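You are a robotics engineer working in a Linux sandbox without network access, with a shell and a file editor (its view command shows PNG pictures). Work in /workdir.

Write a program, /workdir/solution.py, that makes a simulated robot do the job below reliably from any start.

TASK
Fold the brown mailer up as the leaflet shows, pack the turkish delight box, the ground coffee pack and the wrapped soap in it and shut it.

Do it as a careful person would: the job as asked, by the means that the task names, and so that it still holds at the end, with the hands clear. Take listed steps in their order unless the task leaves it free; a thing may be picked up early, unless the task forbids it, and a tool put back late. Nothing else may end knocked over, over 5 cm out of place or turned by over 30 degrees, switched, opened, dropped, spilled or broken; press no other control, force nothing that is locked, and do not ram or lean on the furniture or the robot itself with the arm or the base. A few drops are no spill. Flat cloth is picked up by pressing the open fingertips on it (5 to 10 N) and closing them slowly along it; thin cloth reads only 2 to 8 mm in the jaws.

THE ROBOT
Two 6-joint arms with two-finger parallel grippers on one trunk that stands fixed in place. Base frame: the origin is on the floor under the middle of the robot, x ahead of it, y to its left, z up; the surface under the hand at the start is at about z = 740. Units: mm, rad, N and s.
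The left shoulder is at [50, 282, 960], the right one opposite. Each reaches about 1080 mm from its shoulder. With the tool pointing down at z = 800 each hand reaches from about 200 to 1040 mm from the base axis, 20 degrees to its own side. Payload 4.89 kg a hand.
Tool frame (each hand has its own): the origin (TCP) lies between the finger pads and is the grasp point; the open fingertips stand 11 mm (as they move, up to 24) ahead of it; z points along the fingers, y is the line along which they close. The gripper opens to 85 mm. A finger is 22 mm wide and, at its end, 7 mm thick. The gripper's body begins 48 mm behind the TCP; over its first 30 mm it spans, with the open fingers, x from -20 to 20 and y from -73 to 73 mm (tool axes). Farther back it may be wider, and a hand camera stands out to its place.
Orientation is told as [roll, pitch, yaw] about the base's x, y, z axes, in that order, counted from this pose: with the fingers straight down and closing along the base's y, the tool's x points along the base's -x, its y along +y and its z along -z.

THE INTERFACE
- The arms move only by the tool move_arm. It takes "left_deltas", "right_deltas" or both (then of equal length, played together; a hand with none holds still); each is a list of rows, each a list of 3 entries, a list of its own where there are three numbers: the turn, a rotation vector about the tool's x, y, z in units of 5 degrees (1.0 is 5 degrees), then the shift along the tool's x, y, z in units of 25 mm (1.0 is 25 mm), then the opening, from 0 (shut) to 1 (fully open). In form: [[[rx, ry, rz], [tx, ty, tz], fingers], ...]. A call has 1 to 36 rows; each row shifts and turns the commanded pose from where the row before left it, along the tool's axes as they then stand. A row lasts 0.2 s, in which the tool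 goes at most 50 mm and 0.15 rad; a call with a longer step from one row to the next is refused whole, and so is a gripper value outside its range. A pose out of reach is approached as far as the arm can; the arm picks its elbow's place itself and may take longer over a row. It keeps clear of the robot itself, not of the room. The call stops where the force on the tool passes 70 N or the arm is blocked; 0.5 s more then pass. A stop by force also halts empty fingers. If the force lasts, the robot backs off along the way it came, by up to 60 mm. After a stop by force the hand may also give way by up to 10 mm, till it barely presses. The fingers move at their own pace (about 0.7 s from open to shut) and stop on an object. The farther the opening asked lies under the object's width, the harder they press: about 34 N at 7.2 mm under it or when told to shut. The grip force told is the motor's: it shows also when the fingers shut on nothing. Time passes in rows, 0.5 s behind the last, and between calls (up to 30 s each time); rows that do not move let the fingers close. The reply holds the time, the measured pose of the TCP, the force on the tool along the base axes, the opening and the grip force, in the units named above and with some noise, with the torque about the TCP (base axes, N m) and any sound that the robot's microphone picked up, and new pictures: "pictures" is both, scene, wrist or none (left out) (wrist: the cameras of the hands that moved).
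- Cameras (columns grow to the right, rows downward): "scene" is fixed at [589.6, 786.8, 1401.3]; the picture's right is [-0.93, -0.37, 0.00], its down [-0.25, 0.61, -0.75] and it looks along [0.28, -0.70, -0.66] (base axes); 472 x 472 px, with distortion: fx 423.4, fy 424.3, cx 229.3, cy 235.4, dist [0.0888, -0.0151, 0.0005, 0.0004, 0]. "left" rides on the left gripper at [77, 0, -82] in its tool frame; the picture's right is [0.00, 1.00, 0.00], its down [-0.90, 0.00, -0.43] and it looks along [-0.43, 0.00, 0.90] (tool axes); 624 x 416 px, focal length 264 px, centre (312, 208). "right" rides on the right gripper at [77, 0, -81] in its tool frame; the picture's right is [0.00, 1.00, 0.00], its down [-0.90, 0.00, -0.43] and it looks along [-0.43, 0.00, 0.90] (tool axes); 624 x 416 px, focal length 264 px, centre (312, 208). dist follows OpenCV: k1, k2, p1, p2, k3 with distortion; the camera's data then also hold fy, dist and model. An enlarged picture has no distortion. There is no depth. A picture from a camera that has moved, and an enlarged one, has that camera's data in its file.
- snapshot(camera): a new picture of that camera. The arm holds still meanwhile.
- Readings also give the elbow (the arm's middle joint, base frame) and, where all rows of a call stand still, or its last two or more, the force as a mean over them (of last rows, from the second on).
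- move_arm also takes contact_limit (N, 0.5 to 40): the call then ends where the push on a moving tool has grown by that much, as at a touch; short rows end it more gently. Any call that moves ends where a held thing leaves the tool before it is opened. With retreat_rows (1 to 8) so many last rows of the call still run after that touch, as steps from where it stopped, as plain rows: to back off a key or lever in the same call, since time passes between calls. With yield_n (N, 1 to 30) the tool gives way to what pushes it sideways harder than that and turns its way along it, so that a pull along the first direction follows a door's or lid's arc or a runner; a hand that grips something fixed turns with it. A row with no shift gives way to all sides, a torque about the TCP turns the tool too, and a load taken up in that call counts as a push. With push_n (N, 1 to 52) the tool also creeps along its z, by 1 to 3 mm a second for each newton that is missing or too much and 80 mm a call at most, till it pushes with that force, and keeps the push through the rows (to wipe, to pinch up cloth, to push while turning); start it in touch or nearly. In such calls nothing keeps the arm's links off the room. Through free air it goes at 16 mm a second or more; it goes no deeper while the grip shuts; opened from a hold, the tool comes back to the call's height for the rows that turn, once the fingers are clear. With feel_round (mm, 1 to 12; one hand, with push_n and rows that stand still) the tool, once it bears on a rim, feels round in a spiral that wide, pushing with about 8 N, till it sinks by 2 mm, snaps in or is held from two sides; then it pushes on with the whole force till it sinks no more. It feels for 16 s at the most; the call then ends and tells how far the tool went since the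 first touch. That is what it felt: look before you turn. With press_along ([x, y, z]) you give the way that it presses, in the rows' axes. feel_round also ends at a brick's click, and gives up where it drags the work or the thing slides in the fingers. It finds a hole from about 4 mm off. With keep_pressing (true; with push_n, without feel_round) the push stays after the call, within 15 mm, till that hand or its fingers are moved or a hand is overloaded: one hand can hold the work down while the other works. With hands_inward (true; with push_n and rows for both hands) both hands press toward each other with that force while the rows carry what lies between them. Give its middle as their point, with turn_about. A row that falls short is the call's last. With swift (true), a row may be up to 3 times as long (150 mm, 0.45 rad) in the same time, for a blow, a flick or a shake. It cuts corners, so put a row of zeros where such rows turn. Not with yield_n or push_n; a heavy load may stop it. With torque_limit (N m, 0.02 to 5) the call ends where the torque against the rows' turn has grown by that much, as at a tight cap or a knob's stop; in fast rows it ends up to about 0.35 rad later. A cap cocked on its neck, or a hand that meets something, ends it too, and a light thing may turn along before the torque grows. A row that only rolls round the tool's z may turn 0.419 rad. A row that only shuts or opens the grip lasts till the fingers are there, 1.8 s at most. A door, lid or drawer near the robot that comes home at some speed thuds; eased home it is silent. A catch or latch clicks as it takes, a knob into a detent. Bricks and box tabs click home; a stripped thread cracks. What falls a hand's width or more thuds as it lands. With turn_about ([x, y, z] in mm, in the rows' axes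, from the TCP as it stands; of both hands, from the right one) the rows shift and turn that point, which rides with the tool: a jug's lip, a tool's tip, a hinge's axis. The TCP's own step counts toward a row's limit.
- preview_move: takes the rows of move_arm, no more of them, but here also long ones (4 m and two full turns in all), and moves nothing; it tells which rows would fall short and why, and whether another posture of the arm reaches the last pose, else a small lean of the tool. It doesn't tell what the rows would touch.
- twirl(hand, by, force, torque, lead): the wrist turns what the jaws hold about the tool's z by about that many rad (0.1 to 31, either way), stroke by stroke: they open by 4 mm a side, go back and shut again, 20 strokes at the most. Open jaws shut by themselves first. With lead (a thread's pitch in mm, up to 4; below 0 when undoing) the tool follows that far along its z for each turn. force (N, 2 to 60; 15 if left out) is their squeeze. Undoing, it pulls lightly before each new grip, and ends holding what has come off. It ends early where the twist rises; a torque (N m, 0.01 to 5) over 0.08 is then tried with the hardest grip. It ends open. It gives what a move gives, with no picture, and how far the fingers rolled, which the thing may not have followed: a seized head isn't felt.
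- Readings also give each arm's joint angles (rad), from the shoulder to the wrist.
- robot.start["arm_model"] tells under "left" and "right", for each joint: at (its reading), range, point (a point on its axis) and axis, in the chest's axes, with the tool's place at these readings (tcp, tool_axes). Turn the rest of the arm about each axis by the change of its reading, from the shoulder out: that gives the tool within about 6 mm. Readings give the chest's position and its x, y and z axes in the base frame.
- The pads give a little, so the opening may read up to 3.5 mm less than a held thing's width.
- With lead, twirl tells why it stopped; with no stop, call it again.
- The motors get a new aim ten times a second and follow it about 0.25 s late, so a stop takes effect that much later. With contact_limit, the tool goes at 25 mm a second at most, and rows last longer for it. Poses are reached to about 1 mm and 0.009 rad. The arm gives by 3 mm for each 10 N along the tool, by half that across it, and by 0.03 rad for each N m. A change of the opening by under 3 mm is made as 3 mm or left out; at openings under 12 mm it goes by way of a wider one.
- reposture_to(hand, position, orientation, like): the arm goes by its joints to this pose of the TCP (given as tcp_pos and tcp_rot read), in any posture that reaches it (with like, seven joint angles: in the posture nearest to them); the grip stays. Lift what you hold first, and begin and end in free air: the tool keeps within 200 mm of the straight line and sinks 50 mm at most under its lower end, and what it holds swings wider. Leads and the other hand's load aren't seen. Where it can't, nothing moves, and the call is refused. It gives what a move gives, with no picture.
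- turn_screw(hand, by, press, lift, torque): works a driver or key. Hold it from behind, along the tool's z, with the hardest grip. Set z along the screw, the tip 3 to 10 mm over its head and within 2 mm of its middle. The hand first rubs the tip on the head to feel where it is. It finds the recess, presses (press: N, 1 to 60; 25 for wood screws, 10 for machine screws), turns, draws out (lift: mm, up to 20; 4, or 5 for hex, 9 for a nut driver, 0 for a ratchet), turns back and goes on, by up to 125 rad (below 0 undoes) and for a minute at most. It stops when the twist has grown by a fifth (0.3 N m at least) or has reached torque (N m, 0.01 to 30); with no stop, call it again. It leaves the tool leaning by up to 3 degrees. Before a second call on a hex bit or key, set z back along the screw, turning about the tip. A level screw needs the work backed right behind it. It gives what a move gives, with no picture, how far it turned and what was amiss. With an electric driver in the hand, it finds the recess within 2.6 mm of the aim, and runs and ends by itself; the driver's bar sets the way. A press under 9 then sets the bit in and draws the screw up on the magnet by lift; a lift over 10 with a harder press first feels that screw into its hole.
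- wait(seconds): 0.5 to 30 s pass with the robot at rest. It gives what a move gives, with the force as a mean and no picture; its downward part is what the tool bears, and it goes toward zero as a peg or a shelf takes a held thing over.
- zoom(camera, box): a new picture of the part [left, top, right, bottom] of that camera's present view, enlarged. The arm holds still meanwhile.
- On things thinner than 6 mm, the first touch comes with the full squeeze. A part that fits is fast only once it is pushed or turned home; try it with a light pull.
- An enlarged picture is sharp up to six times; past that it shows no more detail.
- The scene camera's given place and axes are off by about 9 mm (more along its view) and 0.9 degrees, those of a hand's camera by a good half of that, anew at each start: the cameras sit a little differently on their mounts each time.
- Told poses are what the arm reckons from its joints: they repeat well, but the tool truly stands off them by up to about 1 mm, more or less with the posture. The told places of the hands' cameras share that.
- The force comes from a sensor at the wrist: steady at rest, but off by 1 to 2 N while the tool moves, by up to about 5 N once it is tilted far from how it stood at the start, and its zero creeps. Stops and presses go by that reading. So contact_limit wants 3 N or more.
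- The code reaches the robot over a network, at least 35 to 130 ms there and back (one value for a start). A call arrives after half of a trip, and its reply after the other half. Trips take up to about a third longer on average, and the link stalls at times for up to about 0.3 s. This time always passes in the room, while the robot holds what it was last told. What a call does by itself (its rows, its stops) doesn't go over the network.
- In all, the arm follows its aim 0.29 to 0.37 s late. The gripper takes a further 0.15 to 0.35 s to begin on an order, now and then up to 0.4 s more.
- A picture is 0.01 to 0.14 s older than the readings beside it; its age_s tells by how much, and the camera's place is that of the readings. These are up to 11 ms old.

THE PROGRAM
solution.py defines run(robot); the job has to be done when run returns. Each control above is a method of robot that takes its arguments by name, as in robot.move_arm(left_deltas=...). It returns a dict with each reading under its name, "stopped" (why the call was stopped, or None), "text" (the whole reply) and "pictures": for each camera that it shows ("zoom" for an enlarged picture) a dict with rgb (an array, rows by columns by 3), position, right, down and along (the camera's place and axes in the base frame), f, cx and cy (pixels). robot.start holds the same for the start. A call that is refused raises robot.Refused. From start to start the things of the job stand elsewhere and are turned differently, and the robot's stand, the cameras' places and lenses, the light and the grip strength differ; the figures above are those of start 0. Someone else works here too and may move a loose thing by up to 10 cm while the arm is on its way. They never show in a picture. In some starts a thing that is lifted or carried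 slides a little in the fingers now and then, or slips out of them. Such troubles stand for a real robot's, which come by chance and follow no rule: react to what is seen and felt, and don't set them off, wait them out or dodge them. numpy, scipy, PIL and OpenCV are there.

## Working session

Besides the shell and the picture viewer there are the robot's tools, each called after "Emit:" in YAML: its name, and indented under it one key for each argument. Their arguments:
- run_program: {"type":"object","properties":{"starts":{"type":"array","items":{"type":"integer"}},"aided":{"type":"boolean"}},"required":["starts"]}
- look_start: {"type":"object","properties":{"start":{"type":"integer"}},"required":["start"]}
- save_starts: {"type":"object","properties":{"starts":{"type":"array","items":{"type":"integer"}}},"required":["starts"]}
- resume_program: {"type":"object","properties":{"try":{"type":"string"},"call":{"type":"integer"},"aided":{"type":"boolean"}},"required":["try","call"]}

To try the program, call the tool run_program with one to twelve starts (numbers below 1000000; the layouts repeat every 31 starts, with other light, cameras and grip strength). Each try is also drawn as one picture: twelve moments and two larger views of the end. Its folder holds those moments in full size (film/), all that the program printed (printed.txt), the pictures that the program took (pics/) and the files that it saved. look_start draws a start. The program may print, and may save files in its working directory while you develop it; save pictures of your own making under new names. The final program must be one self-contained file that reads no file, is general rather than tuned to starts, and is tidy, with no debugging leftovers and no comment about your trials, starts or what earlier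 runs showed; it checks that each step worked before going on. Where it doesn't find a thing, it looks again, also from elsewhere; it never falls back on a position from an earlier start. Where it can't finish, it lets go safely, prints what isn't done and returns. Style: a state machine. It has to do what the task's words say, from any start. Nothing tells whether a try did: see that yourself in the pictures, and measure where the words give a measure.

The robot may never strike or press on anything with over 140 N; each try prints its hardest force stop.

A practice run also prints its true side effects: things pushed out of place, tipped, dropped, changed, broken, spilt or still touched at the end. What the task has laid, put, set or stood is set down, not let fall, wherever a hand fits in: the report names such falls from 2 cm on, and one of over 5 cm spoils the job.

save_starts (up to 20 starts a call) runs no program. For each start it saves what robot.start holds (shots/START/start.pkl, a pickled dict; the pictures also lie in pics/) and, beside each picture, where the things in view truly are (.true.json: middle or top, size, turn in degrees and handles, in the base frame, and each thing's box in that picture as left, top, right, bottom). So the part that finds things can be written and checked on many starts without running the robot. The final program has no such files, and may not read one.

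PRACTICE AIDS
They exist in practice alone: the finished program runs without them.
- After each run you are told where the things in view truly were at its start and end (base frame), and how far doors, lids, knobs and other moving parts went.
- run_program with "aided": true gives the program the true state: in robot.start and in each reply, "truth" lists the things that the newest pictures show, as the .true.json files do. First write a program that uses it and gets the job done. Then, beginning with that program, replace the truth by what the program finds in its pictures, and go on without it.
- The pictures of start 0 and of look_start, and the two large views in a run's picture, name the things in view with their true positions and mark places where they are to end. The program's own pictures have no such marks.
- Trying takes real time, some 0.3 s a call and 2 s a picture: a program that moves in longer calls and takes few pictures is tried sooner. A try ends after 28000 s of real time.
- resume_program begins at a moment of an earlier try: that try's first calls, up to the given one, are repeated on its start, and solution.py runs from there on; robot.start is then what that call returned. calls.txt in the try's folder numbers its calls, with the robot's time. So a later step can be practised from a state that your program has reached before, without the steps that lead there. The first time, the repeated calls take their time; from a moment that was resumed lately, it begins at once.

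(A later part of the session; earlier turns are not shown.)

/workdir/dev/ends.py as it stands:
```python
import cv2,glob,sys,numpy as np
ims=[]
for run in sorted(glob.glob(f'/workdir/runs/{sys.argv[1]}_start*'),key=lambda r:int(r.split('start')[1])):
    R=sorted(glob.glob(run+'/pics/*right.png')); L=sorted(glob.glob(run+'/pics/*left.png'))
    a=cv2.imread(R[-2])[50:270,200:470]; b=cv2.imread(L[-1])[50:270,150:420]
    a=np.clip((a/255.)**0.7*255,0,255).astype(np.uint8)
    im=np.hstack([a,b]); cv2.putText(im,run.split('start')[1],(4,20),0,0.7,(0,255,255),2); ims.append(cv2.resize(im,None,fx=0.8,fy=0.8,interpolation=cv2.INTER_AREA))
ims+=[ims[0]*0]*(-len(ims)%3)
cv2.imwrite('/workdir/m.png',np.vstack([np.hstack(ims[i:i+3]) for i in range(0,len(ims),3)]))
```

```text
truly, parts that move: brown mailer left front ear turns from 90 (shut) to 0 (open) degrees: -0 at the start, -76.1 to 162.5 on the way, 89.5 at the end; brown mailer front wall turns from 90 (shut) to 0 (open) degrees: 0 at the start, -1.3 to 162.2 on the way, 89.1 at the end; brown mailer left outer wall turns from 90 (shut) to 0 (open) degrees: 0 at the start, -0.7 to 90.4 on the way, 89.6 at the end; brown mailer left wall top turns from 90 (shut) to 0 (open) degrees: 0 at the start, -0.8 to 99.6 on the way, 93.8 at the end; brown mailer left inner wall turns from 90 (shut) to 0 (open) degrees: 0 at the start, 0 to 101.2 on the way, 85.5 at the end; brown mailer left back ear turns from 90 (shut) to 0 (open) degrees: 0 at the start, -75.4 to 159.3 on the way, 89.6 at the end; brown mailer right front ear turns from 90 (shut) to 0 (open) degrees: -0 at the start, -76.1 to 164.6 on the way, 89.5 at the end; brown mailer back wall turns from 90 (shut) to 0 (open) degrees: -0 at the start, -0.2 to 161.9 on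 the way, 91.2 at the end
The mailer is folded, packed and shut.

start 77: the program ran to its end; ended at 508 s after 232 calls; force stops 0; side effects: none; picture: runs/040_start77/film.png
truly, at the start (base frame, mm): brown mailer middle [751.0, 225.0, 741.0], turned -54.0 degrees; turkish delight box middle [710.0, -120.0, 755.0], turned -90.0 degrees; brown mailer inside top [754.0, 228.0, 743.0], turned -54.0 degrees; ground coffee pack middle [775.0, -215.0, 754.0], turned -90.0 degrees; wrapped soap middle [835.0, -115.0, 754.0], turned -90.0 degrees; brown mailer left outer wall middle [675.0, 331.0, 741.0], turned to 0.0 degrees (shut 90.0, open 0.0); brown mailer left front ear middle [605.0, 271.0, 741.0], turned to -0.0 degrees (shut 90.0, open 0.0); brown mailer front wall middle [676.0, 171.0, 741.0], turned to 0.0 degrees (shut 90.0, open 0.0); brown mailer left wall top middle [655.0, 359.0, 741.0], turned to 0.0 degrees (shut 90.0, open 0.0); brown mailer left back ear middle [754.0, 378.0, 741.0], turned to 0.0 degrees (shut 90.0, open 0.0); brown mailer back wall middle [827.0, 280.0, 741.0], turned to -0.0 degrees (shut 90.0, open 0.0); brown mailer left inner wall middle [635.0, 387.0, 741.0], turned to 0.0 degrees (shut 90.0, open 0.0); brown mailer right outer wall middle [827.0, 120.0, 741.0], turned to 0.0 degrees (shut 90.0, open 0.0); brown mailer right front ear middle [748.0, 73.0, 741.0], turned to -0.0 degrees (shut 90.0, open 0.0); brown mailer left lid wing middle [837.0, 423.0, 741.0], turned to 0.0 degrees (shut 90.0, open 0.0); cream goods tray middle [770.0, -165.0, 747.0], turned -90.0 degrees
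truly, at the end (base frame, mm): brown mailer right wall top middle [692.0, 57.0, 804.0], turned to 91.8 degrees (shut 90.0, open 0.0); brown mailer left wall top middle [695.0, 248.0, 804.0], turned to 92.3 degrees (shut 90.0, open 0.0); brown mailer right outer wall middle [692.0, 54.0, 773.0], turned to 89.6 degrees (shut 90.0, open 0.0); brown mailer left outer wall middle [695.0, 251.0, 773.0], turned to 89.6 degrees (shut 90.0, open 0.0); brown mailer right lid wing middle [693.0, 65.0, 779.0], turned to 89.0 degrees (shut 90.0, open 0.0); brown mailer left lid wing middle [695.0, 240.0, 779.0], turned to 89.0 degrees (shut 90.0, open 0.0); brown mailer right inner wall middle [692.0, 61.0, 773.0], turned to 87.5 degrees (shut 90.0, open 0.0); brown mailer left inner wall middle [695.0, 244.0, 773.0], turned to 87.0 degrees (shut 90.0, open 0.0); brown mailer lid middle [694.0, 152.0, 802.0], turned to 91.0 degrees (shut 90.0, open 0.0); cream goods tray middle [770.0, -165.0, 747.0], turned -90.0 degrees; brown mailer front wall middle [632.0, 153.0, 773.0], turned to 89.2 degrees (shut 90.0, open 0.0); brown mailer tuck flap middle [635.0, 153.0, 772.0], turned to 88.6 degrees (shut 90.0, open 0.0); brown mailer back wall middle [755.0, 151.0, 773.0], turned to 91.2 degrees (shut 90.0, open 0.0)
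truly, parts that move: brown mailer left outer wall turns from 90 (shut) to 0 (open) degrees: 0 at the start, -0.4 to 90.4 on the way, 89.6 at the end; brown mailer left front ear turns from 90 (shut) to 0 (open) degrees: -0 at the start, -75.4 to 164.3 on the way, 89.5 at the end; brown mailer front wall turns from 90 (shut) to 0 (open) degrees: 0 at the start, -0.6 to 162.1 on the way, 89.2 at the end; brown mailer left wall top turns from 90 (shut) to 0 (open) degrees: 0 at the start, -0.7 to 99.5 on the way, 92.3 at the end; brown mailer left back ear turns from 90 (shut) to 0 (open) degrees: 0 at the start, -75.7 to 157 on the way, 89.6 at the end; brown mailer back wall turns from 90 (shut) to 0 (open) degrees: -0 at the start, -0.1 to 162 on the way, 91.2 at the end; brown mailer left inner wall turns from 90 (shut) to 0 (open) degrees: 0 at the start, 0 to 104.4 on the way, 87 at the end; brown mailer right outer wall turns from 90 (shut) to 0 (open) degrees: 0 at the start, 0 to 90.3 on the way, 89.6 at the end
The mailer is folded, packed and shut.

start 78: the program ran to its end; ended at 529 s after 239 calls; force stops 0; side effects: none; picture: runs/040_start78/film.png
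truly, at the start (base frame, mm): brown mailer middle [772.0, 211.0, 741.0], turned -98.0 degrees; turkish delight box middle [710.0, -120.0, 755.0], turned -90.0 degrees; brown mailer inside top [776.0, 211.0, 743.0], turned -98.0 degrees; ground coffee pack middle [775.0, -215.0, 754.0], turned -90.0 degrees; wrapped soap middle [835.0, -115.0, 754.0], turned -90.0 degrees; brown mailer front wall middle [680.0, 224.0, 741.0], turned to 0.0 degrees (shut 90.0, open 0.0); brown mailer left front ear middle [698.0, 345.0, 741.0], turned to -0.0 degrees (shut 90.0, open 0.0); brown mailer left outer wall middle [790.0, 340.0, 741.0], turned to 0.0 degrees (shut 90.0, open 0.0); brown mailer right front ear middle [664.0, 103.0, 741.0], turned to -0.0 degrees (shut 90.0, open 0.0); brown mailer left wall top middle [794.0, 375.0, 741.0], turned to 0.0 degrees (shut 90.0, open 0.0); brown mailer left inner wall middle [799.0, 409.0, 741.0], turned to 0.0 degrees (shut 90.0, open 0.0); brown mailer right outer wall middle [754.0, 83.0, 741.0], turned to 0.0 degrees (shut 90.0, open 0.0); cream goods tray middle [770.0, -165.0, 747.0], turned -90.0 degrees; brown mailer back wall middle [864.0, 199.0, 741.0], turned to -0.0 degrees (shut 90.0, open 0.0); brown mailer left back ear middle [879.0, 320.0, 741.0], turned to 0.0 degrees (shut 90.0, open 0.0); brown mailer right wall top middle [749.0, 48.0, 741.0], turned to 0.0 degrees (shut 90.0, open 0.0)
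truly, at the end (base frame, mm): brown mailer right wall top middle [689.0, 52.0, 804.0], turned to 92.0 degrees (shut 90.0, open 0.0); brown mailer left wall top middle [682.0, 243.0, 804.0], turned to 93.2 degrees (shut 90.0, open 0.0); brown mailer right outer wall middle [689.0, 49.0, 773.0], turned to 89.6 degrees (shut 90.0, open 0.0); brown mailer left outer wall middle [682.0, 246.0, 773.0], turned to 89.6 degrees (shut 90.0, open 0.0); brown mailer right lid wing middle [688.0, 60.0, 780.0], turned to 89.0 degrees (shut 90.0, open 0.0); brown mailer left lid wing middle [682.0, 235.0, 780.0], turned to 89.0 degrees (shut 90.0, open 0.0); brown mailer right inner wall middle [689.0, 56.0, 773.0], turned to 87.3 degrees (shut 90.0, open 0.0); brown mailer left inner wall middle [682.0, 239.0, 773.0], turned to 86.2 degrees (shut 90.0, open 0.0); brown mailer lid middle [686.0, 147.0, 803.0], turned to 90.2 degrees (shut 90.0, open 0.0); cream goods tray middle [770.0, -165.0, 747.0], turned -90.0 degrees; brown mailer tuck flap middle [627.0, 145.0, 773.0], turned to 89.5 degrees (shut 90.0, open 0.0); brown mailer front wall middle [624.0, 145.0, 773.0], turned to 89.1 degrees (shut 90.0, open 0.0); brown mailer back wall middle [746.0, 149.0, 773.0], turned to 91.2 degrees (shut 90.0, open 0.0)
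truly, parts that move: brown mailer front wall turns from 90 (shut) to 0 (open) degrees: 0 at the start, -0.4 to 162.1 on the way, 89.1 at the end; brown mailer left front ear turns from 90 (shut) to 0 (open) degrees: -0 at the start, -75.5 to 162.3 on the way, 89.5 at the end; brown mailer left outer wall turns from 90 (shut) to 0 (open) degrees: 0 at the start, -0.7 to 90.4 on the way, 89.6 at the end; brown mailer right front ear turns from 90 (shut) to 0 (open) degrees: -0 at the start, -75.5 to 163.7 on the way, 89.5 at the end; brown mailer left wall top turns from 90 (shut) to 0 (open) degrees: 0 at the start, -0.8 to 99.3 on the way, 93.2 at the end; brown mailer left inner wall turns from 90 (shut) to 0 (open) degrees: 0 at the start, 0 to 110.3 on the way, 86.2 at the end; brown mailer right outer wall turns from 90 (shut) to 0 (open) degrees: 0 at the start, 0 to 90.4 on the way, 89.6 at the end; brown mailer back wall turns from 90 (shut) to 0 (open) degrees: -0 at the start, -0.1 to 162.1 on the way, 91.2 at the end
The mailer is folded, packed and shut.

start 79: the program ran to its end; ended at 491 s after 229 calls; force stops 0; side effects: none; picture: runs/040_start79/film.png
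truly, at the start (base frame, mm): brown mailer middle [756.0, 217.0, 741.0], turned -75.0 degrees; turkish delight box middle [710.0, -120.0, 755.0], turned -90.0 degrees; brown mailer inside top [760.0, 218.0, 743.0], turned -75.0 degrees; ground coffee pack middle [775.0, -215.0, 754.0], turned -90.0 degrees; wrapped soap middle [835.0, -115.0, 754.0], turned -90.0 degrees; brown mailer left front ear middle [636.0, 313.0, 741.0], turned to -0.0 degrees (shut 90.0, open 0.0); brown mailer left outer wall middle [723.0, 343.0, 741.0], turned to 0.0 degrees (shut 90.0, open 0.0); brown mailer left wall top middle [714.0, 377.0, 741.0], turned to 0.0 degrees (shut 90.0, open 0.0); brown mailer front wall middle [666.0, 194.0, 741.0], turned to 0.0 degrees (shut 90.0, open 0.0); brown mailer left inner wall middle [706.0, 410.0, 741.0], turned to 0.0 degrees (shut 90.0, open 0.0); cream goods tray middle [770.0, -165.0, 747.0], turned -90.0 degrees; brown mailer left back ear middle [814.0, 359.0, 741.0], turned to 0.0 degrees (shut 90.0, open 0.0); brown mailer right front ear middle [698.0, 76.0, 741.0], turned to -0.0 degrees (shut 90.0, open 0.0); brown mailer back wall middle [846.0, 241.0, 741.0], turned to -0.0 degrees (shut 90.0, open 0.0); brown mailer right inner wall middle [806.0, 25.0, 741.0], turned to 0.0 degrees (shut 90.0, open 0.0); brown mailer right wall top middle [797.0, 58.0, 741.0], turned to 0.0 degrees (shut 90.0, open 0.0)
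truly, at the end (base frame, mm): brown mailer right wall top middle [692.0, 54.0, 804.0], turned to 92.3 degrees (shut 90.0, open 0.0); brown mailer left wall top middle [692.0, 245.0, 804.0], turned to 93.1 degrees (shut 90.0, open 0.0); brown mailer right outer wall middle [692.0, 51.0, 773.0], turned to 89.6 degrees (shut 90.0, open 0.0); brown mailer left outer wall middle [692.0, 248.0, 773.0], turned to 89.6 degrees (shut 90.0, open 0.0); brown mailer right lid wing middle [692.0, 62.0, 779.0], turned to 89.0 degrees (shut 90.0, open 0.0); brown mailer left lid wing middle [692.0, 237.0, 779.0], turned to 89.0 degrees (shut 90.0, open 0.0); brown mailer right inner wall middle [692.0, 58.0, 773.0], turned to 87.0 degrees (shut 90.0, open 0.0); brown mailer left inner wall middle [692.0, 241.0, 773.0], turned to 86.3 degrees (shut 90.0, open 0.0); brown mailer lid middle [692.0, 150.0, 802.0], turned to 91.0 degrees (shut 90.0, open 0.0); cream goods tray middle [770.0, -165.0, 747.0], turned -90.0 degrees; brown mailer front wall middle [630.0, 149.0, 773.0], turned to 89.2 degrees (shut 90.0, open 0.0); brown mailer tuck flap middle [633.0, 149.0, 772.0], turned to 88.6 degrees (shut 90.0, open 0.0); brown mailer back wall middle [753.0, 150.0, 773.0], turned to 91.2 degrees (shut 90.0, open 0.0)
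truly, parts that move: brown mailer left front ear turns from 90 (shut) to 0 (open) degrees: -0 at the start, -75.3 to 161.7 on the way, 89.5 at the end; brown mailer left outer wall turns from 90 (shut) to 0 (open) degrees: 0 at the start, -1.7 to 90.4 on the way, 89.6 at the end; brown mailer left wall top turns from 90 (shut) to 0 (open) degrees: 0 at the start, -0.8 to 99 on the way, 93.1 at the end; brown mailer front wall turns from 90 (shut) to 0 (open) degrees: 0 at the start, -0.4 to 162 on the way, 89.2 at the end; brown mailer left inner wall turns from 90 (shut) to 0 (open) degrees: 0 at the start, 0 to 109.9 on the way, 86.3 at the end; brown mailer left back ear turns from 90 (shut) to 0 (open) degrees: 0 at the start, -75.9 to 158.8 on the way, 89.6 at the end; brown mailer right front ear turns from 90 (shut) to 0 (open) degrees: -0 at the start, -75.3 to 162.2 on the way, 89.5 at the end; brown mailer back wall turns from 90 (shut) to 0 (open) degrees: -0 at the start, -0 to 162.1 on the way, 91.2 at the end
The mailer is folded, packed and shut.

start 80: the program ran to its end; ended at 491 s after 229 calls; force stops 0; side effects: none; picture: runs/040_start80/film.png
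truly, at the start (base frame, mm): brown mailer middle [749.0, 243.0, 741.0], turned -114.0 degrees; turkish delight box middle [710.0, -120.0, 755.0], turned -90.0 degrees; brown mailer inside top [753.0, 242.0, 743.0], turned -114.0 degrees; ground coffee pack middle [775.0, -215.0, 754.0], turned -90.0 degrees; wrapped soap middle [835.0, -115.0, 754.0], turned -90.0 degrees; brown mailer front wall middle [664.0, 281.0, 741.0], turned to 0.0 degrees (shut 90.0, open 0.0); brown mailer left front ear middle [715.0, 392.0, 741.0], turned to -0.0 degrees (shut 90.0, open 0.0); brown mailer left outer wall middle [802.0, 362.0, 741.0], turned to 0.0 degrees (shut 90.0, open 0.0); brown mailer left wall top middle [816.0, 394.0, 741.0], turned to 0.0 degrees (shut 90.0, open 0.0); brown mailer back wall middle [834.0, 205.0, 741.0], turned to -0.0 degrees (shut 90.0, open 0.0); brown mailer right front ear middle [615.0, 169.0, 741.0], turned to -0.0 degrees (shut 90.0, open 0.0); brown mailer right outer wall middle [696.0, 125.0, 741.0], turned to 0.0 degrees (shut 90.0, open 0.0); brown mailer left back ear middle [883.0, 318.0, 741.0], turned to 0.0 degrees (shut 90.0, open 0.0); brown mailer left inner wall middle [830.0, 425.0, 741.0], turned to 0.0 degrees (shut 90.0, open 0.0); brown mailer right wall top middle [682.0, 93.0, 741.0], turned to 0.0 degrees (shut 90.0, open 0.0); brown mailer right back ear middle [783.0, 94.0, 741.0], turned to 0.0 degrees (shut 90.0, open 0.0)
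truly, at the end (base frame, mm): brown mailer right wall top middle [690.0, 56.0, 804.0], turned to 92.2 degrees (shut 90.0, open 0.0); brown mailer left wall top middle [689.0, 246.0, 804.0], turned to 93.5 degrees (shut 90.0, open 0.0); brown mailer right outer wall middle [690.0, 52.0, 773.0], turned to 89.6 degrees (shut 90.0, open 0.0); brown mailer left outer wall middle [689.0, 250.0, 773.0], turned to 89.6 degrees (shut 90.0, open 0.0); brown mailer right lid wing middle [690.0, 64.0, 779.0], turned to 89.0 degrees (shut 90.0, open 0.0); brown mailer left lid wing middle [689.0, 238.0, 779.0], turned to 89.0 degrees (shut 90.0, open 0.0); brown mailer right inner wall middle [690.0, 60.0, 773.0], turned to 87.1 degrees (shut 90.0, open 0.0); brown mailer left inner wall middle [689.0, 242.0, 773.0], turned to 85.9 degrees (shut 90.0, open 0.0); brown mailer lid middle [690.0, 151.0, 803.0], turned to 90.4 degrees (shut 90.0, open 0.0); cream goods tray middle [770.0, -165.0, 747.0], turned -90.0 degrees; brown mailer tuck flap middle [631.0, 151.0, 773.0], turned to 89.3 degrees (shut 90.0, open 0.0); brown mailer front wall middle [628.0, 151.0, 773.0], turned to 89.1 degrees (shut 90.0, open 0.0); brown mailer back wall middle [750.0, 151.0, 773.0], turned to 91.2 degrees (shut 90.0, open 0.0)
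truly, parts that move: brown mailer front wall turns from 90 (shut) to 0 (open) degrees: 0 at the start, -1.2 to 162.2 on the way, 89.1 at the end; brown mailer left front ear turns from 90 (shut) to 0 (open) degrees: -0 at the start, -76.2 to 163.3 on the way, 89.5 at the end; brown mailer left outer wall turns from 90 (shut) to 0 (open) degrees: 0 at the start, -0.8 to 90.4 on the way, 89.6 at the end; brown mailer left wall top turns from 90 (shut) to 0 (open) degrees: 0 at the start, -0.8 to 99.5 on the way, 93.5 at the end; brown mailer back wall turns from 90 (shut) to 0 (open) degrees: -0 at the start, -0.1 to 162.1 on the way, 91.2 at the end; brown mailer right front ear turns from 90 (shut) to 0 (open) degrees: -0 at the start, -76.2 to 164.2 on the way, 89.5 at the end; brown mailer right outer wall turns from 90 (shut) to 0 (open) degrees: 0 at the start, 0 to 90.4 on the way, 89.6 at the end; brown mailer left back ear turns from 90 (shut) to 0 (open) degrees: 0 at the start, -76 to 155.9 on the way, 89.6 at the end
The mailer is folded, packed and shut.

start 81: the program ran to its end; ended at 489 s after 231 calls; force stops 0; side effects: none; picture: runs/040_start81/film.png
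truly, at the start (base frame, mm): brown mailer middle [734.0, 331.0, 741.0], turned -60.0 degrees; turkish delight box middle [661.0, -53.0, 755.0], turned -93.0 degrees; brown mailer inside top [737.0, 333.0, 743.0], turned -60.0 degrees; ground coffee pack middle [720.0, -151.0, 754.0], turned -93.0 degrees; wrapped soap middle [786.0, -55.0, 754.0], turned -93.0 degrees; brown mailer left front ear middle [593.0, 391.0, 741.0], turned to -0.0 degrees (shut 90.0, open 0.0); brown mailer left outer wall middle [669.0, 444.0, 741.0], turned to 0.0 degrees (shut 90.0, open 0.0); brown mailer left wall top middle [651.0, 474.0, 741.0], turned to 0.0 degrees (shut 90.0, open 0.0); brown mailer front wall middle [654.0, 285.0, 741.0], turned to 0.0 degrees (shut 90.0, open 0.0); brown mailer left inner wall middle [634.0, 504.0, 741.0], turned to 0.0 degrees (shut 90.0, open 0.0); cream goods tray middle [718.0, -101.0, 747.0], turned -93.0 degrees; brown mailer left back ear middle [752.0, 483.0, 741.0], turned to 0.0 degrees (shut 90.0, open 0.0); brown mailer right front ear middle [716.0, 179.0, 741.0], turned to -0.0 degrees (shut 90.0, open 0.0); brown mailer back wall middle [815.0, 378.0, 741.0], turned to -0.0 degrees (shut 90.0, open 0.0); brown mailer right outer wall middle [799.0, 219.0, 741.0], turned to 0.0 degrees (shut 90.0, open 0.0); brown mailer left lid wing middle [839.0, 519.0, 741.0], turned to 0.0 degrees (shut 90.0, open 0.0)
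truly, at the end (base frame, mm): brown mailer right wall top middle [692.0, 120.0, 804.0], turned to 92.1 degrees (shut 90.0, open 0.0); brown mailer left wall top middle [695.0, 311.0, 804.0], turned to 92.6 degrees (shut 90.0, open 0.0); brown mailer right outer wall middle [692.0, 117.0, 773.0], turned to 89.6 degrees (shut 90.0, open 0.0); brown mailer left outer wall middle [695.0, 314.0, 773.0], turned to 89.6 degrees (shut 90.0, open 0.0); brown mailer right lid wing middle [693.0, 128.0, 779.0], turned to 89.0 degrees (shut 90.0, open 0.0); brown mailer right inner wall middle [692.0, 124.0, 773.0], turned to 87.3 degrees (shut 90.0, open 0.0); brown mailer left lid wing middle [695.0, 303.0, 779.0], turned to 89.0 degrees (shut 90.0, open 0.0); brown mailer left inner wall middle [695.0, 307.0, 773.0], turned to 86.7 degrees (shut 90.0, open 0.0); cream goods tray middle [718.0, -101.0, 747.0], turned -93.0 degrees; brown mailer lid middle [694.0, 216.0, 802.0], turned to 91.0 degrees (shut 90.0, open 0.0); brown mailer front wall middle [632.0, 217.0, 773.0], turned to 89.2 degrees (shut 90.0, open 0.0); brown mailer tuck flap middle [635.0, 216.0, 772.0], turned to 88.6 degrees (shut 90.0, open 0.0); brown mailer back wall middle [755.0, 215.0, 773.0], turned to 91.2 degrees (shut 90.0, open 0.0)
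truly, parts that move: brown mailer left front ear turns from 90 (shut) to 0 (open) degrees: -0 at the start, -76.1 to 162.7 on the way, 89.5 at the end; brown mailer left outer wall turns from 90 (shut) to 0 (open) degrees: 0 at the start, -0.6 to 90.4 on the way, 89.6 at the end; brown mailer left wall top turns from 90 (shut) to 0 (open) degrees: 0 at the start, -0.8 to 98.7 on the way, 92.6 at the end; brown mailer front wall turns from 90 (shut) to 0 (open) degrees: 0 at the start, -0.3 to 162.2 on the way, 89.2 at the end; brown mailer left inner wall turns from 90 (shut) to 0 (open) degrees: 0 at the start, 0 to 110.4 on the way, 86.7 at the end; brown mailer left back ear turns from 90 (shut) to 0 (open) degrees: 0 at the start, -76.3 to 156.4 on the way, 89.6 at the end; brown mailer right front ear turns from 90 (shut) to 0 (open) degrees: -0 at the start, -76.1 to 164 on the way, 89.5 at the end; brown mailer back wall turns from 90 (shut) to 0 (open) degrees: -0 at the start, -0 to 162.1 on the way, 91.2 at the end
The mailer is folded, packed and shut.

start 82: the program ran to its end; ended at 513 s after 230 calls; force stops 0; side effects: none; picture: runs/040_start82/film.png
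truly, at the start (base frame, mm): brown mailer middle [757.0, 173.0, 741.0], turned -76.0 degrees; turkish delight box middle [718.0, -198.0, 755.0], turned -82.0 degrees; brown mailer inside top [761.0, 174.0, 743.0], turned -76.0 degrees; ground coffee pack middle [796.0, -283.0, 754.0], turned -82.0 degrees; wrapped soap middle [842.0, -176.0, 754.0], turned -82.0 degrees; brown mailer front wall middle [667.0, 150.0, 741.0], turned to 0.0 degrees (shut 90.0, open 0.0); brown mailer left front ear middle [638.0, 269.0, 741.0], turned to -0.0 degrees (shut 90.0, open 0.0); brown mailer right front ear middle [698.0, 32.0, 741.0], turned to -0.0 degrees (shut 90.0, open 0.0); brown mailer left outer wall middle [725.0, 299.0, 741.0], turned to 0.0 degrees (shut 90.0, open 0.0); brown mailer left wall top middle [716.0, 333.0, 741.0], turned to 0.0 degrees (shut 90.0, open 0.0); cream goods tray middle [784.0, -234.0, 747.0], turned -82.0 degrees; brown mailer left inner wall middle [707.0, 366.0, 741.0], turned to 0.0 degrees (shut 90.0, open 0.0); brown mailer right outer wall middle [789.0, 47.0, 741.0], turned to 0.0 degrees (shut 90.0, open 0.0); brown mailer right wall top middle [798.0, 13.0, 741.0], turned to 0.0 degrees (shut 90.0, open 0.0); brown mailer left back ear middle [815.0, 314.0, 741.0], turned to 0.0 degrees (shut 90.0, open 0.0); brown mailer back wall middle [847.0, 196.0, 741.0], turned to -0.0 degrees (shut 90.0, open 0.0)
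truly, at the end (base frame, mm): brown mailer middle [697.0, 149.0, 741.0], turned -92.0 degrees; brown mailer right wall top middle [694.0, 54.0, 804.0], turned to 92.2 degrees (shut 90.0, open 0.0); brown mailer left wall top middle [699.0, 244.0, 804.0], turned to 93.2 degrees (shut 90.0, open 0.0); brown mailer right outer wall middle [694.0, 51.0, 773.0], turned to 89.6 degrees (shut 90.0, open 0.0); brown mailer left outer wall middle [700.0, 248.0, 773.0], turned to 89.6 degrees (shut 90.0, open 0.0); brown mailer right lid wing middle [695.0, 62.0, 779.0], turned to 89.0 degrees (shut 90.0, open 0.0); brown mailer left lid wing middle [699.0, 236.0, 779.0], turned to 89.0 degrees (shut 90.0, open 0.0); brown mailer right inner wall middle [694.0, 58.0, 773.0], turned to 87.1 degrees (shut 90.0, open 0.0); brown mailer left inner wall middle [699.0, 240.0, 773.0], turned to 86.1 degrees (shut 90.0, open 0.0); brown mailer lid middle [697.0, 149.0, 802.0], turned to 91.0 degrees (shut 90.0, open 0.0); brown mailer front wall middle [635.0, 151.0, 773.0], turned to 89.2 degrees (shut 90.0, open 0.0); brown mailer tuck flap middle [638.0, 151.0, 772.0], turned to 88.6 degrees (shut 90.0, open 0.0); brown mailer back wall middle [758.0, 147.0, 773.0], turned to 91.2 degrees (shut 90.0, open 0.0); cream goods tray middle [784.0, -234.0, 747.0], turned -82.0 degrees
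truly, parts that move: brown mailer front wall turns from 90 (shut) to 0 (open) degrees: 0 at the start, -0.4 to 162.1 on the way, 89.2 at the end; brown mailer left front ear turns from 90 (shut) to 0 (open) degrees: -0 at the start, -76.1 to 159.2 on the way, 89.5 at the end; brown mailer right front ear turns from 90 (shut) to 0 (open) degrees: -0 at the start, -76.1 to 163.8 on the way, 89.5 at the end; brown mailer left outer wall turns from 90 (shut) to 0 (open) degrees: 0 at the start, 0 to 90.4 on the way, 89.6 at the end; brown mailer left wall top turns from 90 (shut) to 0 (open) degrees: 0 at the start, -0.7 to 99.2 on the way, 93.2 at the end; brown mailer left inner wall turns from 90 (shut) to 0 (open) degrees: 0 at the start, 0 to 110.3 on the way, 86.1 at the end; brown mailer right outer wall turns from 90 (shut) to 0 (open) degrees: 0 at the start, 0 to 90.4 on the way, 89.6 at the end; brown mailer right wall top turns from 90 (shut) to 0 (open) degrees: 0 at the start, 0 to 98.6 on the way, 92.2 at the end
The mailer is folded, packed and shut.

start 83: the program ran to its end; ended at 513 s after 239 calls; force stops 0; side effects: none; picture: runs/040_start83/film.png
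truly, at the start (base frame, mm): brown mailer middle [744.0, 212.0, 741.0], turned -109.0 degrees; turkish delight box middle [710.0, -170.0, 755.0], turned -90.0 degrees; brown mailer inside top [748.0, 211.0, 743.0], turned -109.0 degrees; ground coffee pack middle [775.0, -265.0, 754.0], turned -90.0 degrees; wrapped soap middle [835.0, -165.0, 754.0], turned -90.0 degrees; brown mailer left front ear middle [698.0, 358.0, 741.0], turned to -0.0 degrees (shut 90.0, open 0.0); brown mailer left outer wall middle [787.0, 335.0, 741.0], turned to 0.0 degrees (shut 90.0, open 0.0); brown mailer left wall top middle [799.0, 368.0, 741.0], turned to 0.0 degrees (shut 90.0, open 0.0); brown mailer front wall middle [657.0, 243.0, 741.0], turned to 0.0 degrees (shut 90.0, open 0.0); brown mailer left inner wall middle [810.0, 400.0, 741.0], turned to 0.0 degrees (shut 90.0, open 0.0); brown mailer left back ear middle [871.0, 298.0, 741.0], turned to 0.0 degrees (shut 90.0, open 0.0); brown mailer back wall middle [832.0, 182.0, 741.0], turned to -0.0 degrees (shut 90.0, open 0.0); brown mailer right front ear middle [617.0, 127.0, 741.0], turned to -0.0 degrees (shut 90.0, open 0.0); cream goods tray middle [770.0, -215.0, 747.0], turned -90.0 degrees; brown mailer right outer wall middle [702.0, 90.0, 741.0], turned to 0.0 degrees (shut 90.0, open 0.0); brown mailer left lid wing middle [956.0, 256.0, 741.0], turned to 0.0 degrees (shut 90.0, open 0.0)
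truly, at the end (base frame, mm): brown mailer middle [693.0, 150.0, 741.0], turned -92.0 degrees; brown mailer right wall top middle [691.0, 55.0, 804.0], turned to 92.3 degrees (shut 90.0, open 0.0); brown mailer left wall top middle [696.0, 245.0, 804.0], turned to 93.3 degrees (shut 90.0, open 0.0); brown mailer right outer wall middle [690.0, 52.0, 773.0], turned to 89.6 degrees (shut 90.0, open 0.0); brown mailer left outer wall middle [696.0, 249.0, 773.0], turned to 89.6 degrees (shut 90.0, open 0.0); brown mailer right lid wing middle [691.0, 63.0, 779.0], turned to 89.0 degrees (shut 90.0, open 0.0); brown mailer left lid wing middle [696.0, 237.0, 779.0], turned to 89.0 degrees (shut 90.0, open 0.0); brown mailer right inner wall middle [691.0, 59.0, 773.0], turned to 87.0 degrees (shut 90.0, open 0.0); brown mailer left inner wall middle [696.0, 241.0, 773.0], turned to 86.0 degrees (shut 90.0, open 0.0); brown mailer lid middle [693.0, 150.0, 802.0], turned to 91.0 degrees (shut 90.0, open 0.0); brown mailer front wall middle [631.0, 152.0, 773.0], turned to 89.2 degrees (shut 90.0, open 0.0); brown mailer tuck flap middle [634.0, 152.0, 772.0], turned to 88.6 degrees (shut 90.0, open 0.0); brown mailer back wall middle [754.0, 148.0, 773.0], turned to 91.2 degrees (shut 90.0, open 0.0); cream goods tray middle [770.0, -215.0, 747.0], turned -90.0 degrees
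truly, parts that move: brown mailer left front ear turns from 90 (shut) to 0 (open) degrees: -0 at the start, -76 to 162.9 on the way, 89.5 at the end; brown mailer left outer wall turns from 90 (shut) to 0 (open) degrees: 0 at the start, -0.7 to 90.4 on the way, 89.6 at the end; brown mailer left wall top turns from 90 (shut) to 0 (open) degrees: 0 at the start, -0.7 to 98.6 on the way, 93.3 at the end; brown mailer front wall turns from 90 (shut) to 0 (open) degrees: 0 at the start, -0.4 to 162.2 on the way, 89.2 at the end; brown mailer left inner wall turns from 90 (shut) to 0 (open) degrees: 0 at the start, -0.1 to 106.4 on the way, 86 at the end; brown mailer left back ear turns from 90 (shut) to 0 (open) degrees: 0 at the start, -77.5 to 157.3 on the way, 89.6 at the end; brown mailer back wall turns from 90 (shut) to 0 (open) degrees: -0 at the start, -0 to 162.4 on the way, 91.2 at the end; brown mailer right front ear turns from 90 (shut) to 0 (open) degrees: -0 at the start, -76 to 165.1 on the way, 89.5 at the end
The mailer is folded, packed and shut.

start 84: the program ran to its end; ended at 510 s after 230 calls; force stops 0; side effects: none; picture: runs/040_start84/film.png
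truly, at the start (base frame, mm): brown mailer middle [742.0, 226.0, 741.0], turned -83.0 degrees; turkish delight box middle [710.0, -120.0, 755.0], turned -90.0 degrees; brown mailer inside top [746.0, 226.0, 743.0], turned -83.0 degrees; ground coffee pack middle [775.0, -215.0, 754.0], turned -90.0 degrees; wrapped soap middle [835.0, -115.0, 754.0], turned -90.0 degrees; brown mailer left front ear middle [636.0, 336.0, 741.0], turned to -0.0 degrees (shut 90.0, open 0.0); brown mailer front wall middle [650.0, 214.0, 741.0], turned to 0.0 degrees (shut 90.0, open 0.0); cream goods tray middle [770.0, -165.0, 747.0], turned -90.0 degrees; brown mailer left outer wall middle [726.0, 355.0, 741.0], turned to 0.0 degrees (shut 90.0, open 0.0); brown mailer left wall top middle [722.0, 389.0, 741.0], turned to 0.0 degrees (shut 90.0, open 0.0); brown mailer left inner wall middle [718.0, 423.0, 741.0], turned to 0.0 degrees (shut 90.0, open 0.0); brown mailer right front ear middle [666.0, 93.0, 741.0], turned to -0.0 degrees (shut 90.0, open 0.0); brown mailer left back ear middle [818.0, 359.0, 741.0], turned to 0.0 degrees (shut 90.0, open 0.0); brown mailer back wall middle [835.0, 237.0, 741.0], turned to -0.0 degrees (shut 90.0, open 0.0); brown mailer right inner wall middle [767.0, 28.0, 741.0], turned to 0.0 degrees (shut 90.0, open 0.0); brown mailer right outer wall middle [758.0, 97.0, 741.0], turned to 0.0 degrees (shut 90.0, open 0.0)
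truly, at the end (base frame, mm): brown mailer right wall top middle [694.0, 55.0, 804.0], turned to 92.0 degrees (shut 90.0, open 0.0); brown mailer left wall top middle [695.0, 246.0, 804.0], turned to 93.0 degrees (shut 90.0, open 0.0); brown mailer right outer wall middle [694.0, 52.0, 773.0], turned to 89.6 degrees (shut 90.0, open 0.0); brown mailer left outer wall middle [695.0, 249.0, 773.0], turned to 89.6 degrees (shut 90.0, open 0.0); brown mailer right lid wing middle [693.0, 63.0, 780.0], turned to 89.0 degrees (shut 90.0, open 0.0); brown mailer left lid wing middle [694.0, 238.0, 780.0], turned to 89.0 degrees (shut 90.0, open 0.0); brown mailer right inner wall middle [694.0, 59.0, 773.0], turned to 87.3 degrees (shut 90.0, open 0.0); brown mailer left inner wall middle [695.0, 242.0, 773.0], turned to 86.3 degrees (shut 90.0, open 0.0); brown mailer lid middle [694.0, 151.0, 803.0], turned to 90.0 degrees (shut 90.0, open 0.0); cream goods tray middle [770.0, -165.0, 747.0], turned -90.0 degrees; brown mailer tuck flap middle [635.0, 151.0, 774.0], turned to 89.7 degrees (shut 90.0, open 0.0); brown mailer front wall middle [632.0, 151.0, 773.0], turned to 89.1 degrees (shut 90.0, open 0.0); brown mailer back wall middle [755.0, 150.0, 773.0], turned to 91.2 degrees (shut 90.0, open 0.0)
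truly, parts that move: brown mailer left front ear turns from 90 (shut) to 0 (open) degrees: -0 at the start, -75.7 to 164.6 on the way, 89.5 at the end; brown mailer front wall turns from 90 (shut) to 0 (open) degrees: 0 at the start, -0.2 to 162.1 on the way, 89.1 at the end; brown mailer left outer wall turns from 90 (shut) to 0 (open) degrees: 0 at the start, -0.3 to 90.4 on the way, 89.6 at the end; brown mailer left wall top turns from 90 (shut) to 0 (open) degrees: 0 at the start, -0.8 to 98.4 on the way, 93 at the end; brown mailer left inner wall turns from 90 (shut) to 0 (open) degrees: 0 at the start, 0 to 109.8 on the way, 86.3 at the end; brown mailer right front ear turns from 90 (shut) to 0 (open) degrees: -0 at the start, -75.7 to 164.2 on the way, 89.5 at the end; brown mailer left back ear turns from 90 (shut) to 0 (open) degrees: 0 at the start, -77.4 to 157.2 on the way, 89.6 at the end; brown mailer back wall turns from 90 (shut) to 0 (open) degrees: -0 at the start, -0 to 162.3 on the way, 91.2 at the end
The mailer is folded, packed and shut.

start 85: the program ran to its end; ended at 494 s after 230 calls; force stops 0; side effects: none; picture: runs/040_start85/film.png
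truly, at the start (base frame, mm): brown mailer middle [738.0, 239.0, 741.0], turned -76.0 degrees; turkish delight box middle [760.0, -120.0, 755.0], turned -90.0 degrees; brown mailer inside top [742.0, 240.0, 743.0], turned -76.0 degrees; ground coffee pack middle [825.0, -215.0, 754.0], turned -90.0 degrees; wrapped soap middle [885.0, -115.0, 754.0], turned -90.0 degrees; brown mailer left outer wall middle [706.0, 365.0, 741.0], turned to 0.0 degrees (shut 90.0, open 0.0); brown mailer left wall top middle [697.0, 399.0, 741.0], turned to 0.0 degrees (shut 90.0, open 0.0); brown mailer left front ear middle [619.0, 335.0, 741.0], turned to -0.0 degrees (shut 90.0, open 0.0); brown mailer left inner wall middle [689.0, 432.0, 741.0], turned to 0.0 degrees (shut 90.0, open 0.0); brown mailer left back ear middle [797.0, 381.0, 741.0], turned to 0.0 degrees (shut 90.0, open 0.0); brown mailer front wall middle [648.0, 217.0, 741.0], turned to 0.0 degrees (shut 90.0, open 0.0); brown mailer back wall middle [828.0, 262.0, 741.0], turned to -0.0 degrees (shut 90.0, open 0.0); brown mailer left lid wing middle [890.0, 392.0, 741.0], turned to 0.0 degrees (shut 90.0, open 0.0); cream goods tray middle [820.0, -165.0, 747.0], turned -90.0 degrees; brown mailer lid middle [917.0, 285.0, 741.0], turned to -0.0 degrees (shut 90.0, open 0.0); brown mailer right outer wall middle [770.0, 113.0, 741.0], turned to 0.0 degrees (shut 90.0, open 0.0)
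truly, at the end (base frame, mm): brown mailer right wall top middle [690.0, 59.0, 804.0], turned to 92.0 degrees (shut 90.0, open 0.0); brown mailer left wall top middle [701.0, 249.0, 804.0], turned to 93.2 degrees (shut 90.0, open 0.0); brown mailer right outer wall middle [690.0, 56.0, 773.0], turned to 89.6 degrees (shut 90.0, open 0.0); brown mailer right lid wing middle [690.0, 67.0, 781.0], turned to 89.0 degrees (shut 90.0, open 0.0); brown mailer left outer wall middle [701.0, 253.0, 773.0], turned to 89.6 degrees (shut 90.0, open 0.0); brown mailer left lid wing middle [700.0, 242.0, 781.0], turned to 89.0 degrees (shut 90.0, open 0.0); brown mailer right inner wall middle [690.0, 63.0, 773.0], turned to 87.4 degrees (shut 90.0, open 0.0); brown mailer left inner wall middle [701.0, 246.0, 773.0], turned to 86.2 degrees (shut 90.0, open 0.0); brown mailer lid middle [696.0, 154.0, 804.0], turned to 88.8 degrees (shut 90.0, open 0.0); brown mailer tuck flap middle [637.0, 158.0, 776.0], turned to 90.8 degrees (shut 90.0, open 0.0); brown mailer front wall middle [634.0, 158.0, 773.0], turned to 89.1 degrees (shut 90.0, open 0.0); brown mailer back wall middle [756.0, 151.0, 773.0], turned to 91.2 degrees (shut 90.0, open 0.0); cream goods tray middle [820.0, -165.0, 747.0], turned -90.0 degrees
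truly, parts that move: brown mailer left outer wall turns from 90 (shut) to 0 (open) degrees: 0 at the start, -0.5 to 90.4 on the way, 89.6 at the end; brown mailer left wall top turns from 90 (shut) to 0 (open) degrees: 0 at the start, -0.8 to 99.6 on the way, 93.2 at the end; brown mailer left front ear turns from 90 (shut) to 0 (open) degrees: -0 at the start, -76.2 to 162.4 on the way, 89.5 at the end; brown mailer left inner wall turns from 90 (shut) to 0 (open) degrees: 0 at the start, 0 to 105 on the way, 86.2 at the end; brown mailer left back ear turns from 90 (shut) to 0 (open) degrees: 0 at the start, -75.2 to 158.4 on the way, 89.6 at the end; brown mailer front wall turns from 90 (shut) to 0 (open) degrees: 0 at the start, -0.2 to 162.2 on the way, 89.1 at the end; brown mailer back wall turns from 90 (shut) to 0 (open) degrees: -0 at the start, -0 to 161.8 on the way, 91.2 at the end; brown mailer left lid wing turns from 90 (shut) to 0 (open) degrees: 0 at the start, 0 to 96 on the way, 89 at the end
The mailer is folded, packed and shut.
```

```bash
cd /workdir && cmp solution.py dev/clean_v2.py && echo same && wc solution.py && python3 dev/ends.py 040; ls -la m.png
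```

```text
same
 1314  7328 62837 solution.py
-rw-r--r-- 1 agent agent 1355465 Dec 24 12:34 m.png
```

View /workdir/m.png

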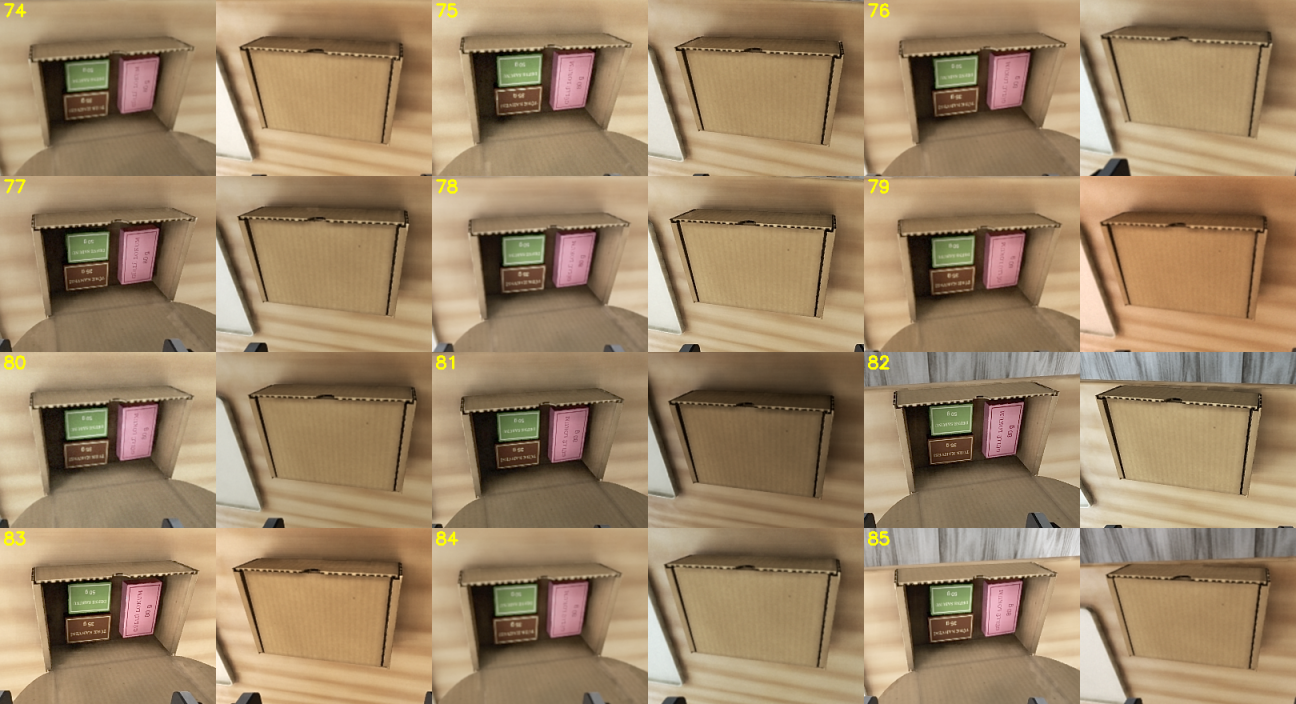

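```bash
cd /workdir && sed -n 1,60p solution.py && grep -n -i -E "open\(|imwrite|pickle|truth|debug|start [0-9]|trial|\.save" solution.py | head -20
```

```text
"""Folds the brown mailer from its flat blank, packs the three goods in it and shuts it.

Lengths are in mm and angles in degrees; heights count from the table. The mailer's frame lies in the
middle of its base, with x toward the lid and y to the left. Card springs back, so each crease is bent
past its final angle.
"""

import re
from collections import namedtuple
from enum import Enum

import cv2
import numpy as np
from scipy import ndimage
from scipy.optimize import minimize
from scipy.spatial import cKDTree
from scipy.spatial.transform import Rotation

TABLE = 740.0
LEFT, RIGHT = 1, -1
HAND = {LEFT: "left", RIGHT: "right"}
DOWN = np.diag([-1.0, 1.0, -1.0])


# ---------------------------------------------------------------- geometry

def vec(*values):
    return np.array(values, float)


def sin(degrees):
    return np.sin(np.radians(degrees))


def cos(degrees):
    return np.cos(np.radians(degrees))


def about(axis, degrees):
    return cv2.Rodrigues(np.radians(degrees) * vec(*axis))[0]


def rx(degrees):
    return about((1, 0, 0), degrees)


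def ry(degrees):
    return about((0, 1, 0), degrees)


def rz(degrees):
    return about((0, 0, 1), degrees)


def tool(yaw=0, back=0, left=0):
    """Tool axes: fingers down, turned by yaw, leaned to the back (+x), then to the left (+y)."""
    return rx(-left) @ ry(back) @ rz(yaw) @ DOWN


def ramp(value, knots, levels):
535:    values = climb(lambda trial: fit(Frame(*trial[:3]), dict(zip(angles, trial[3:]))).sum(),
552:        values = climb(lambda trial: score(trial, blur), values, (1, 1, 0.3, 1, 1, 1, 3, 3, 3))
```

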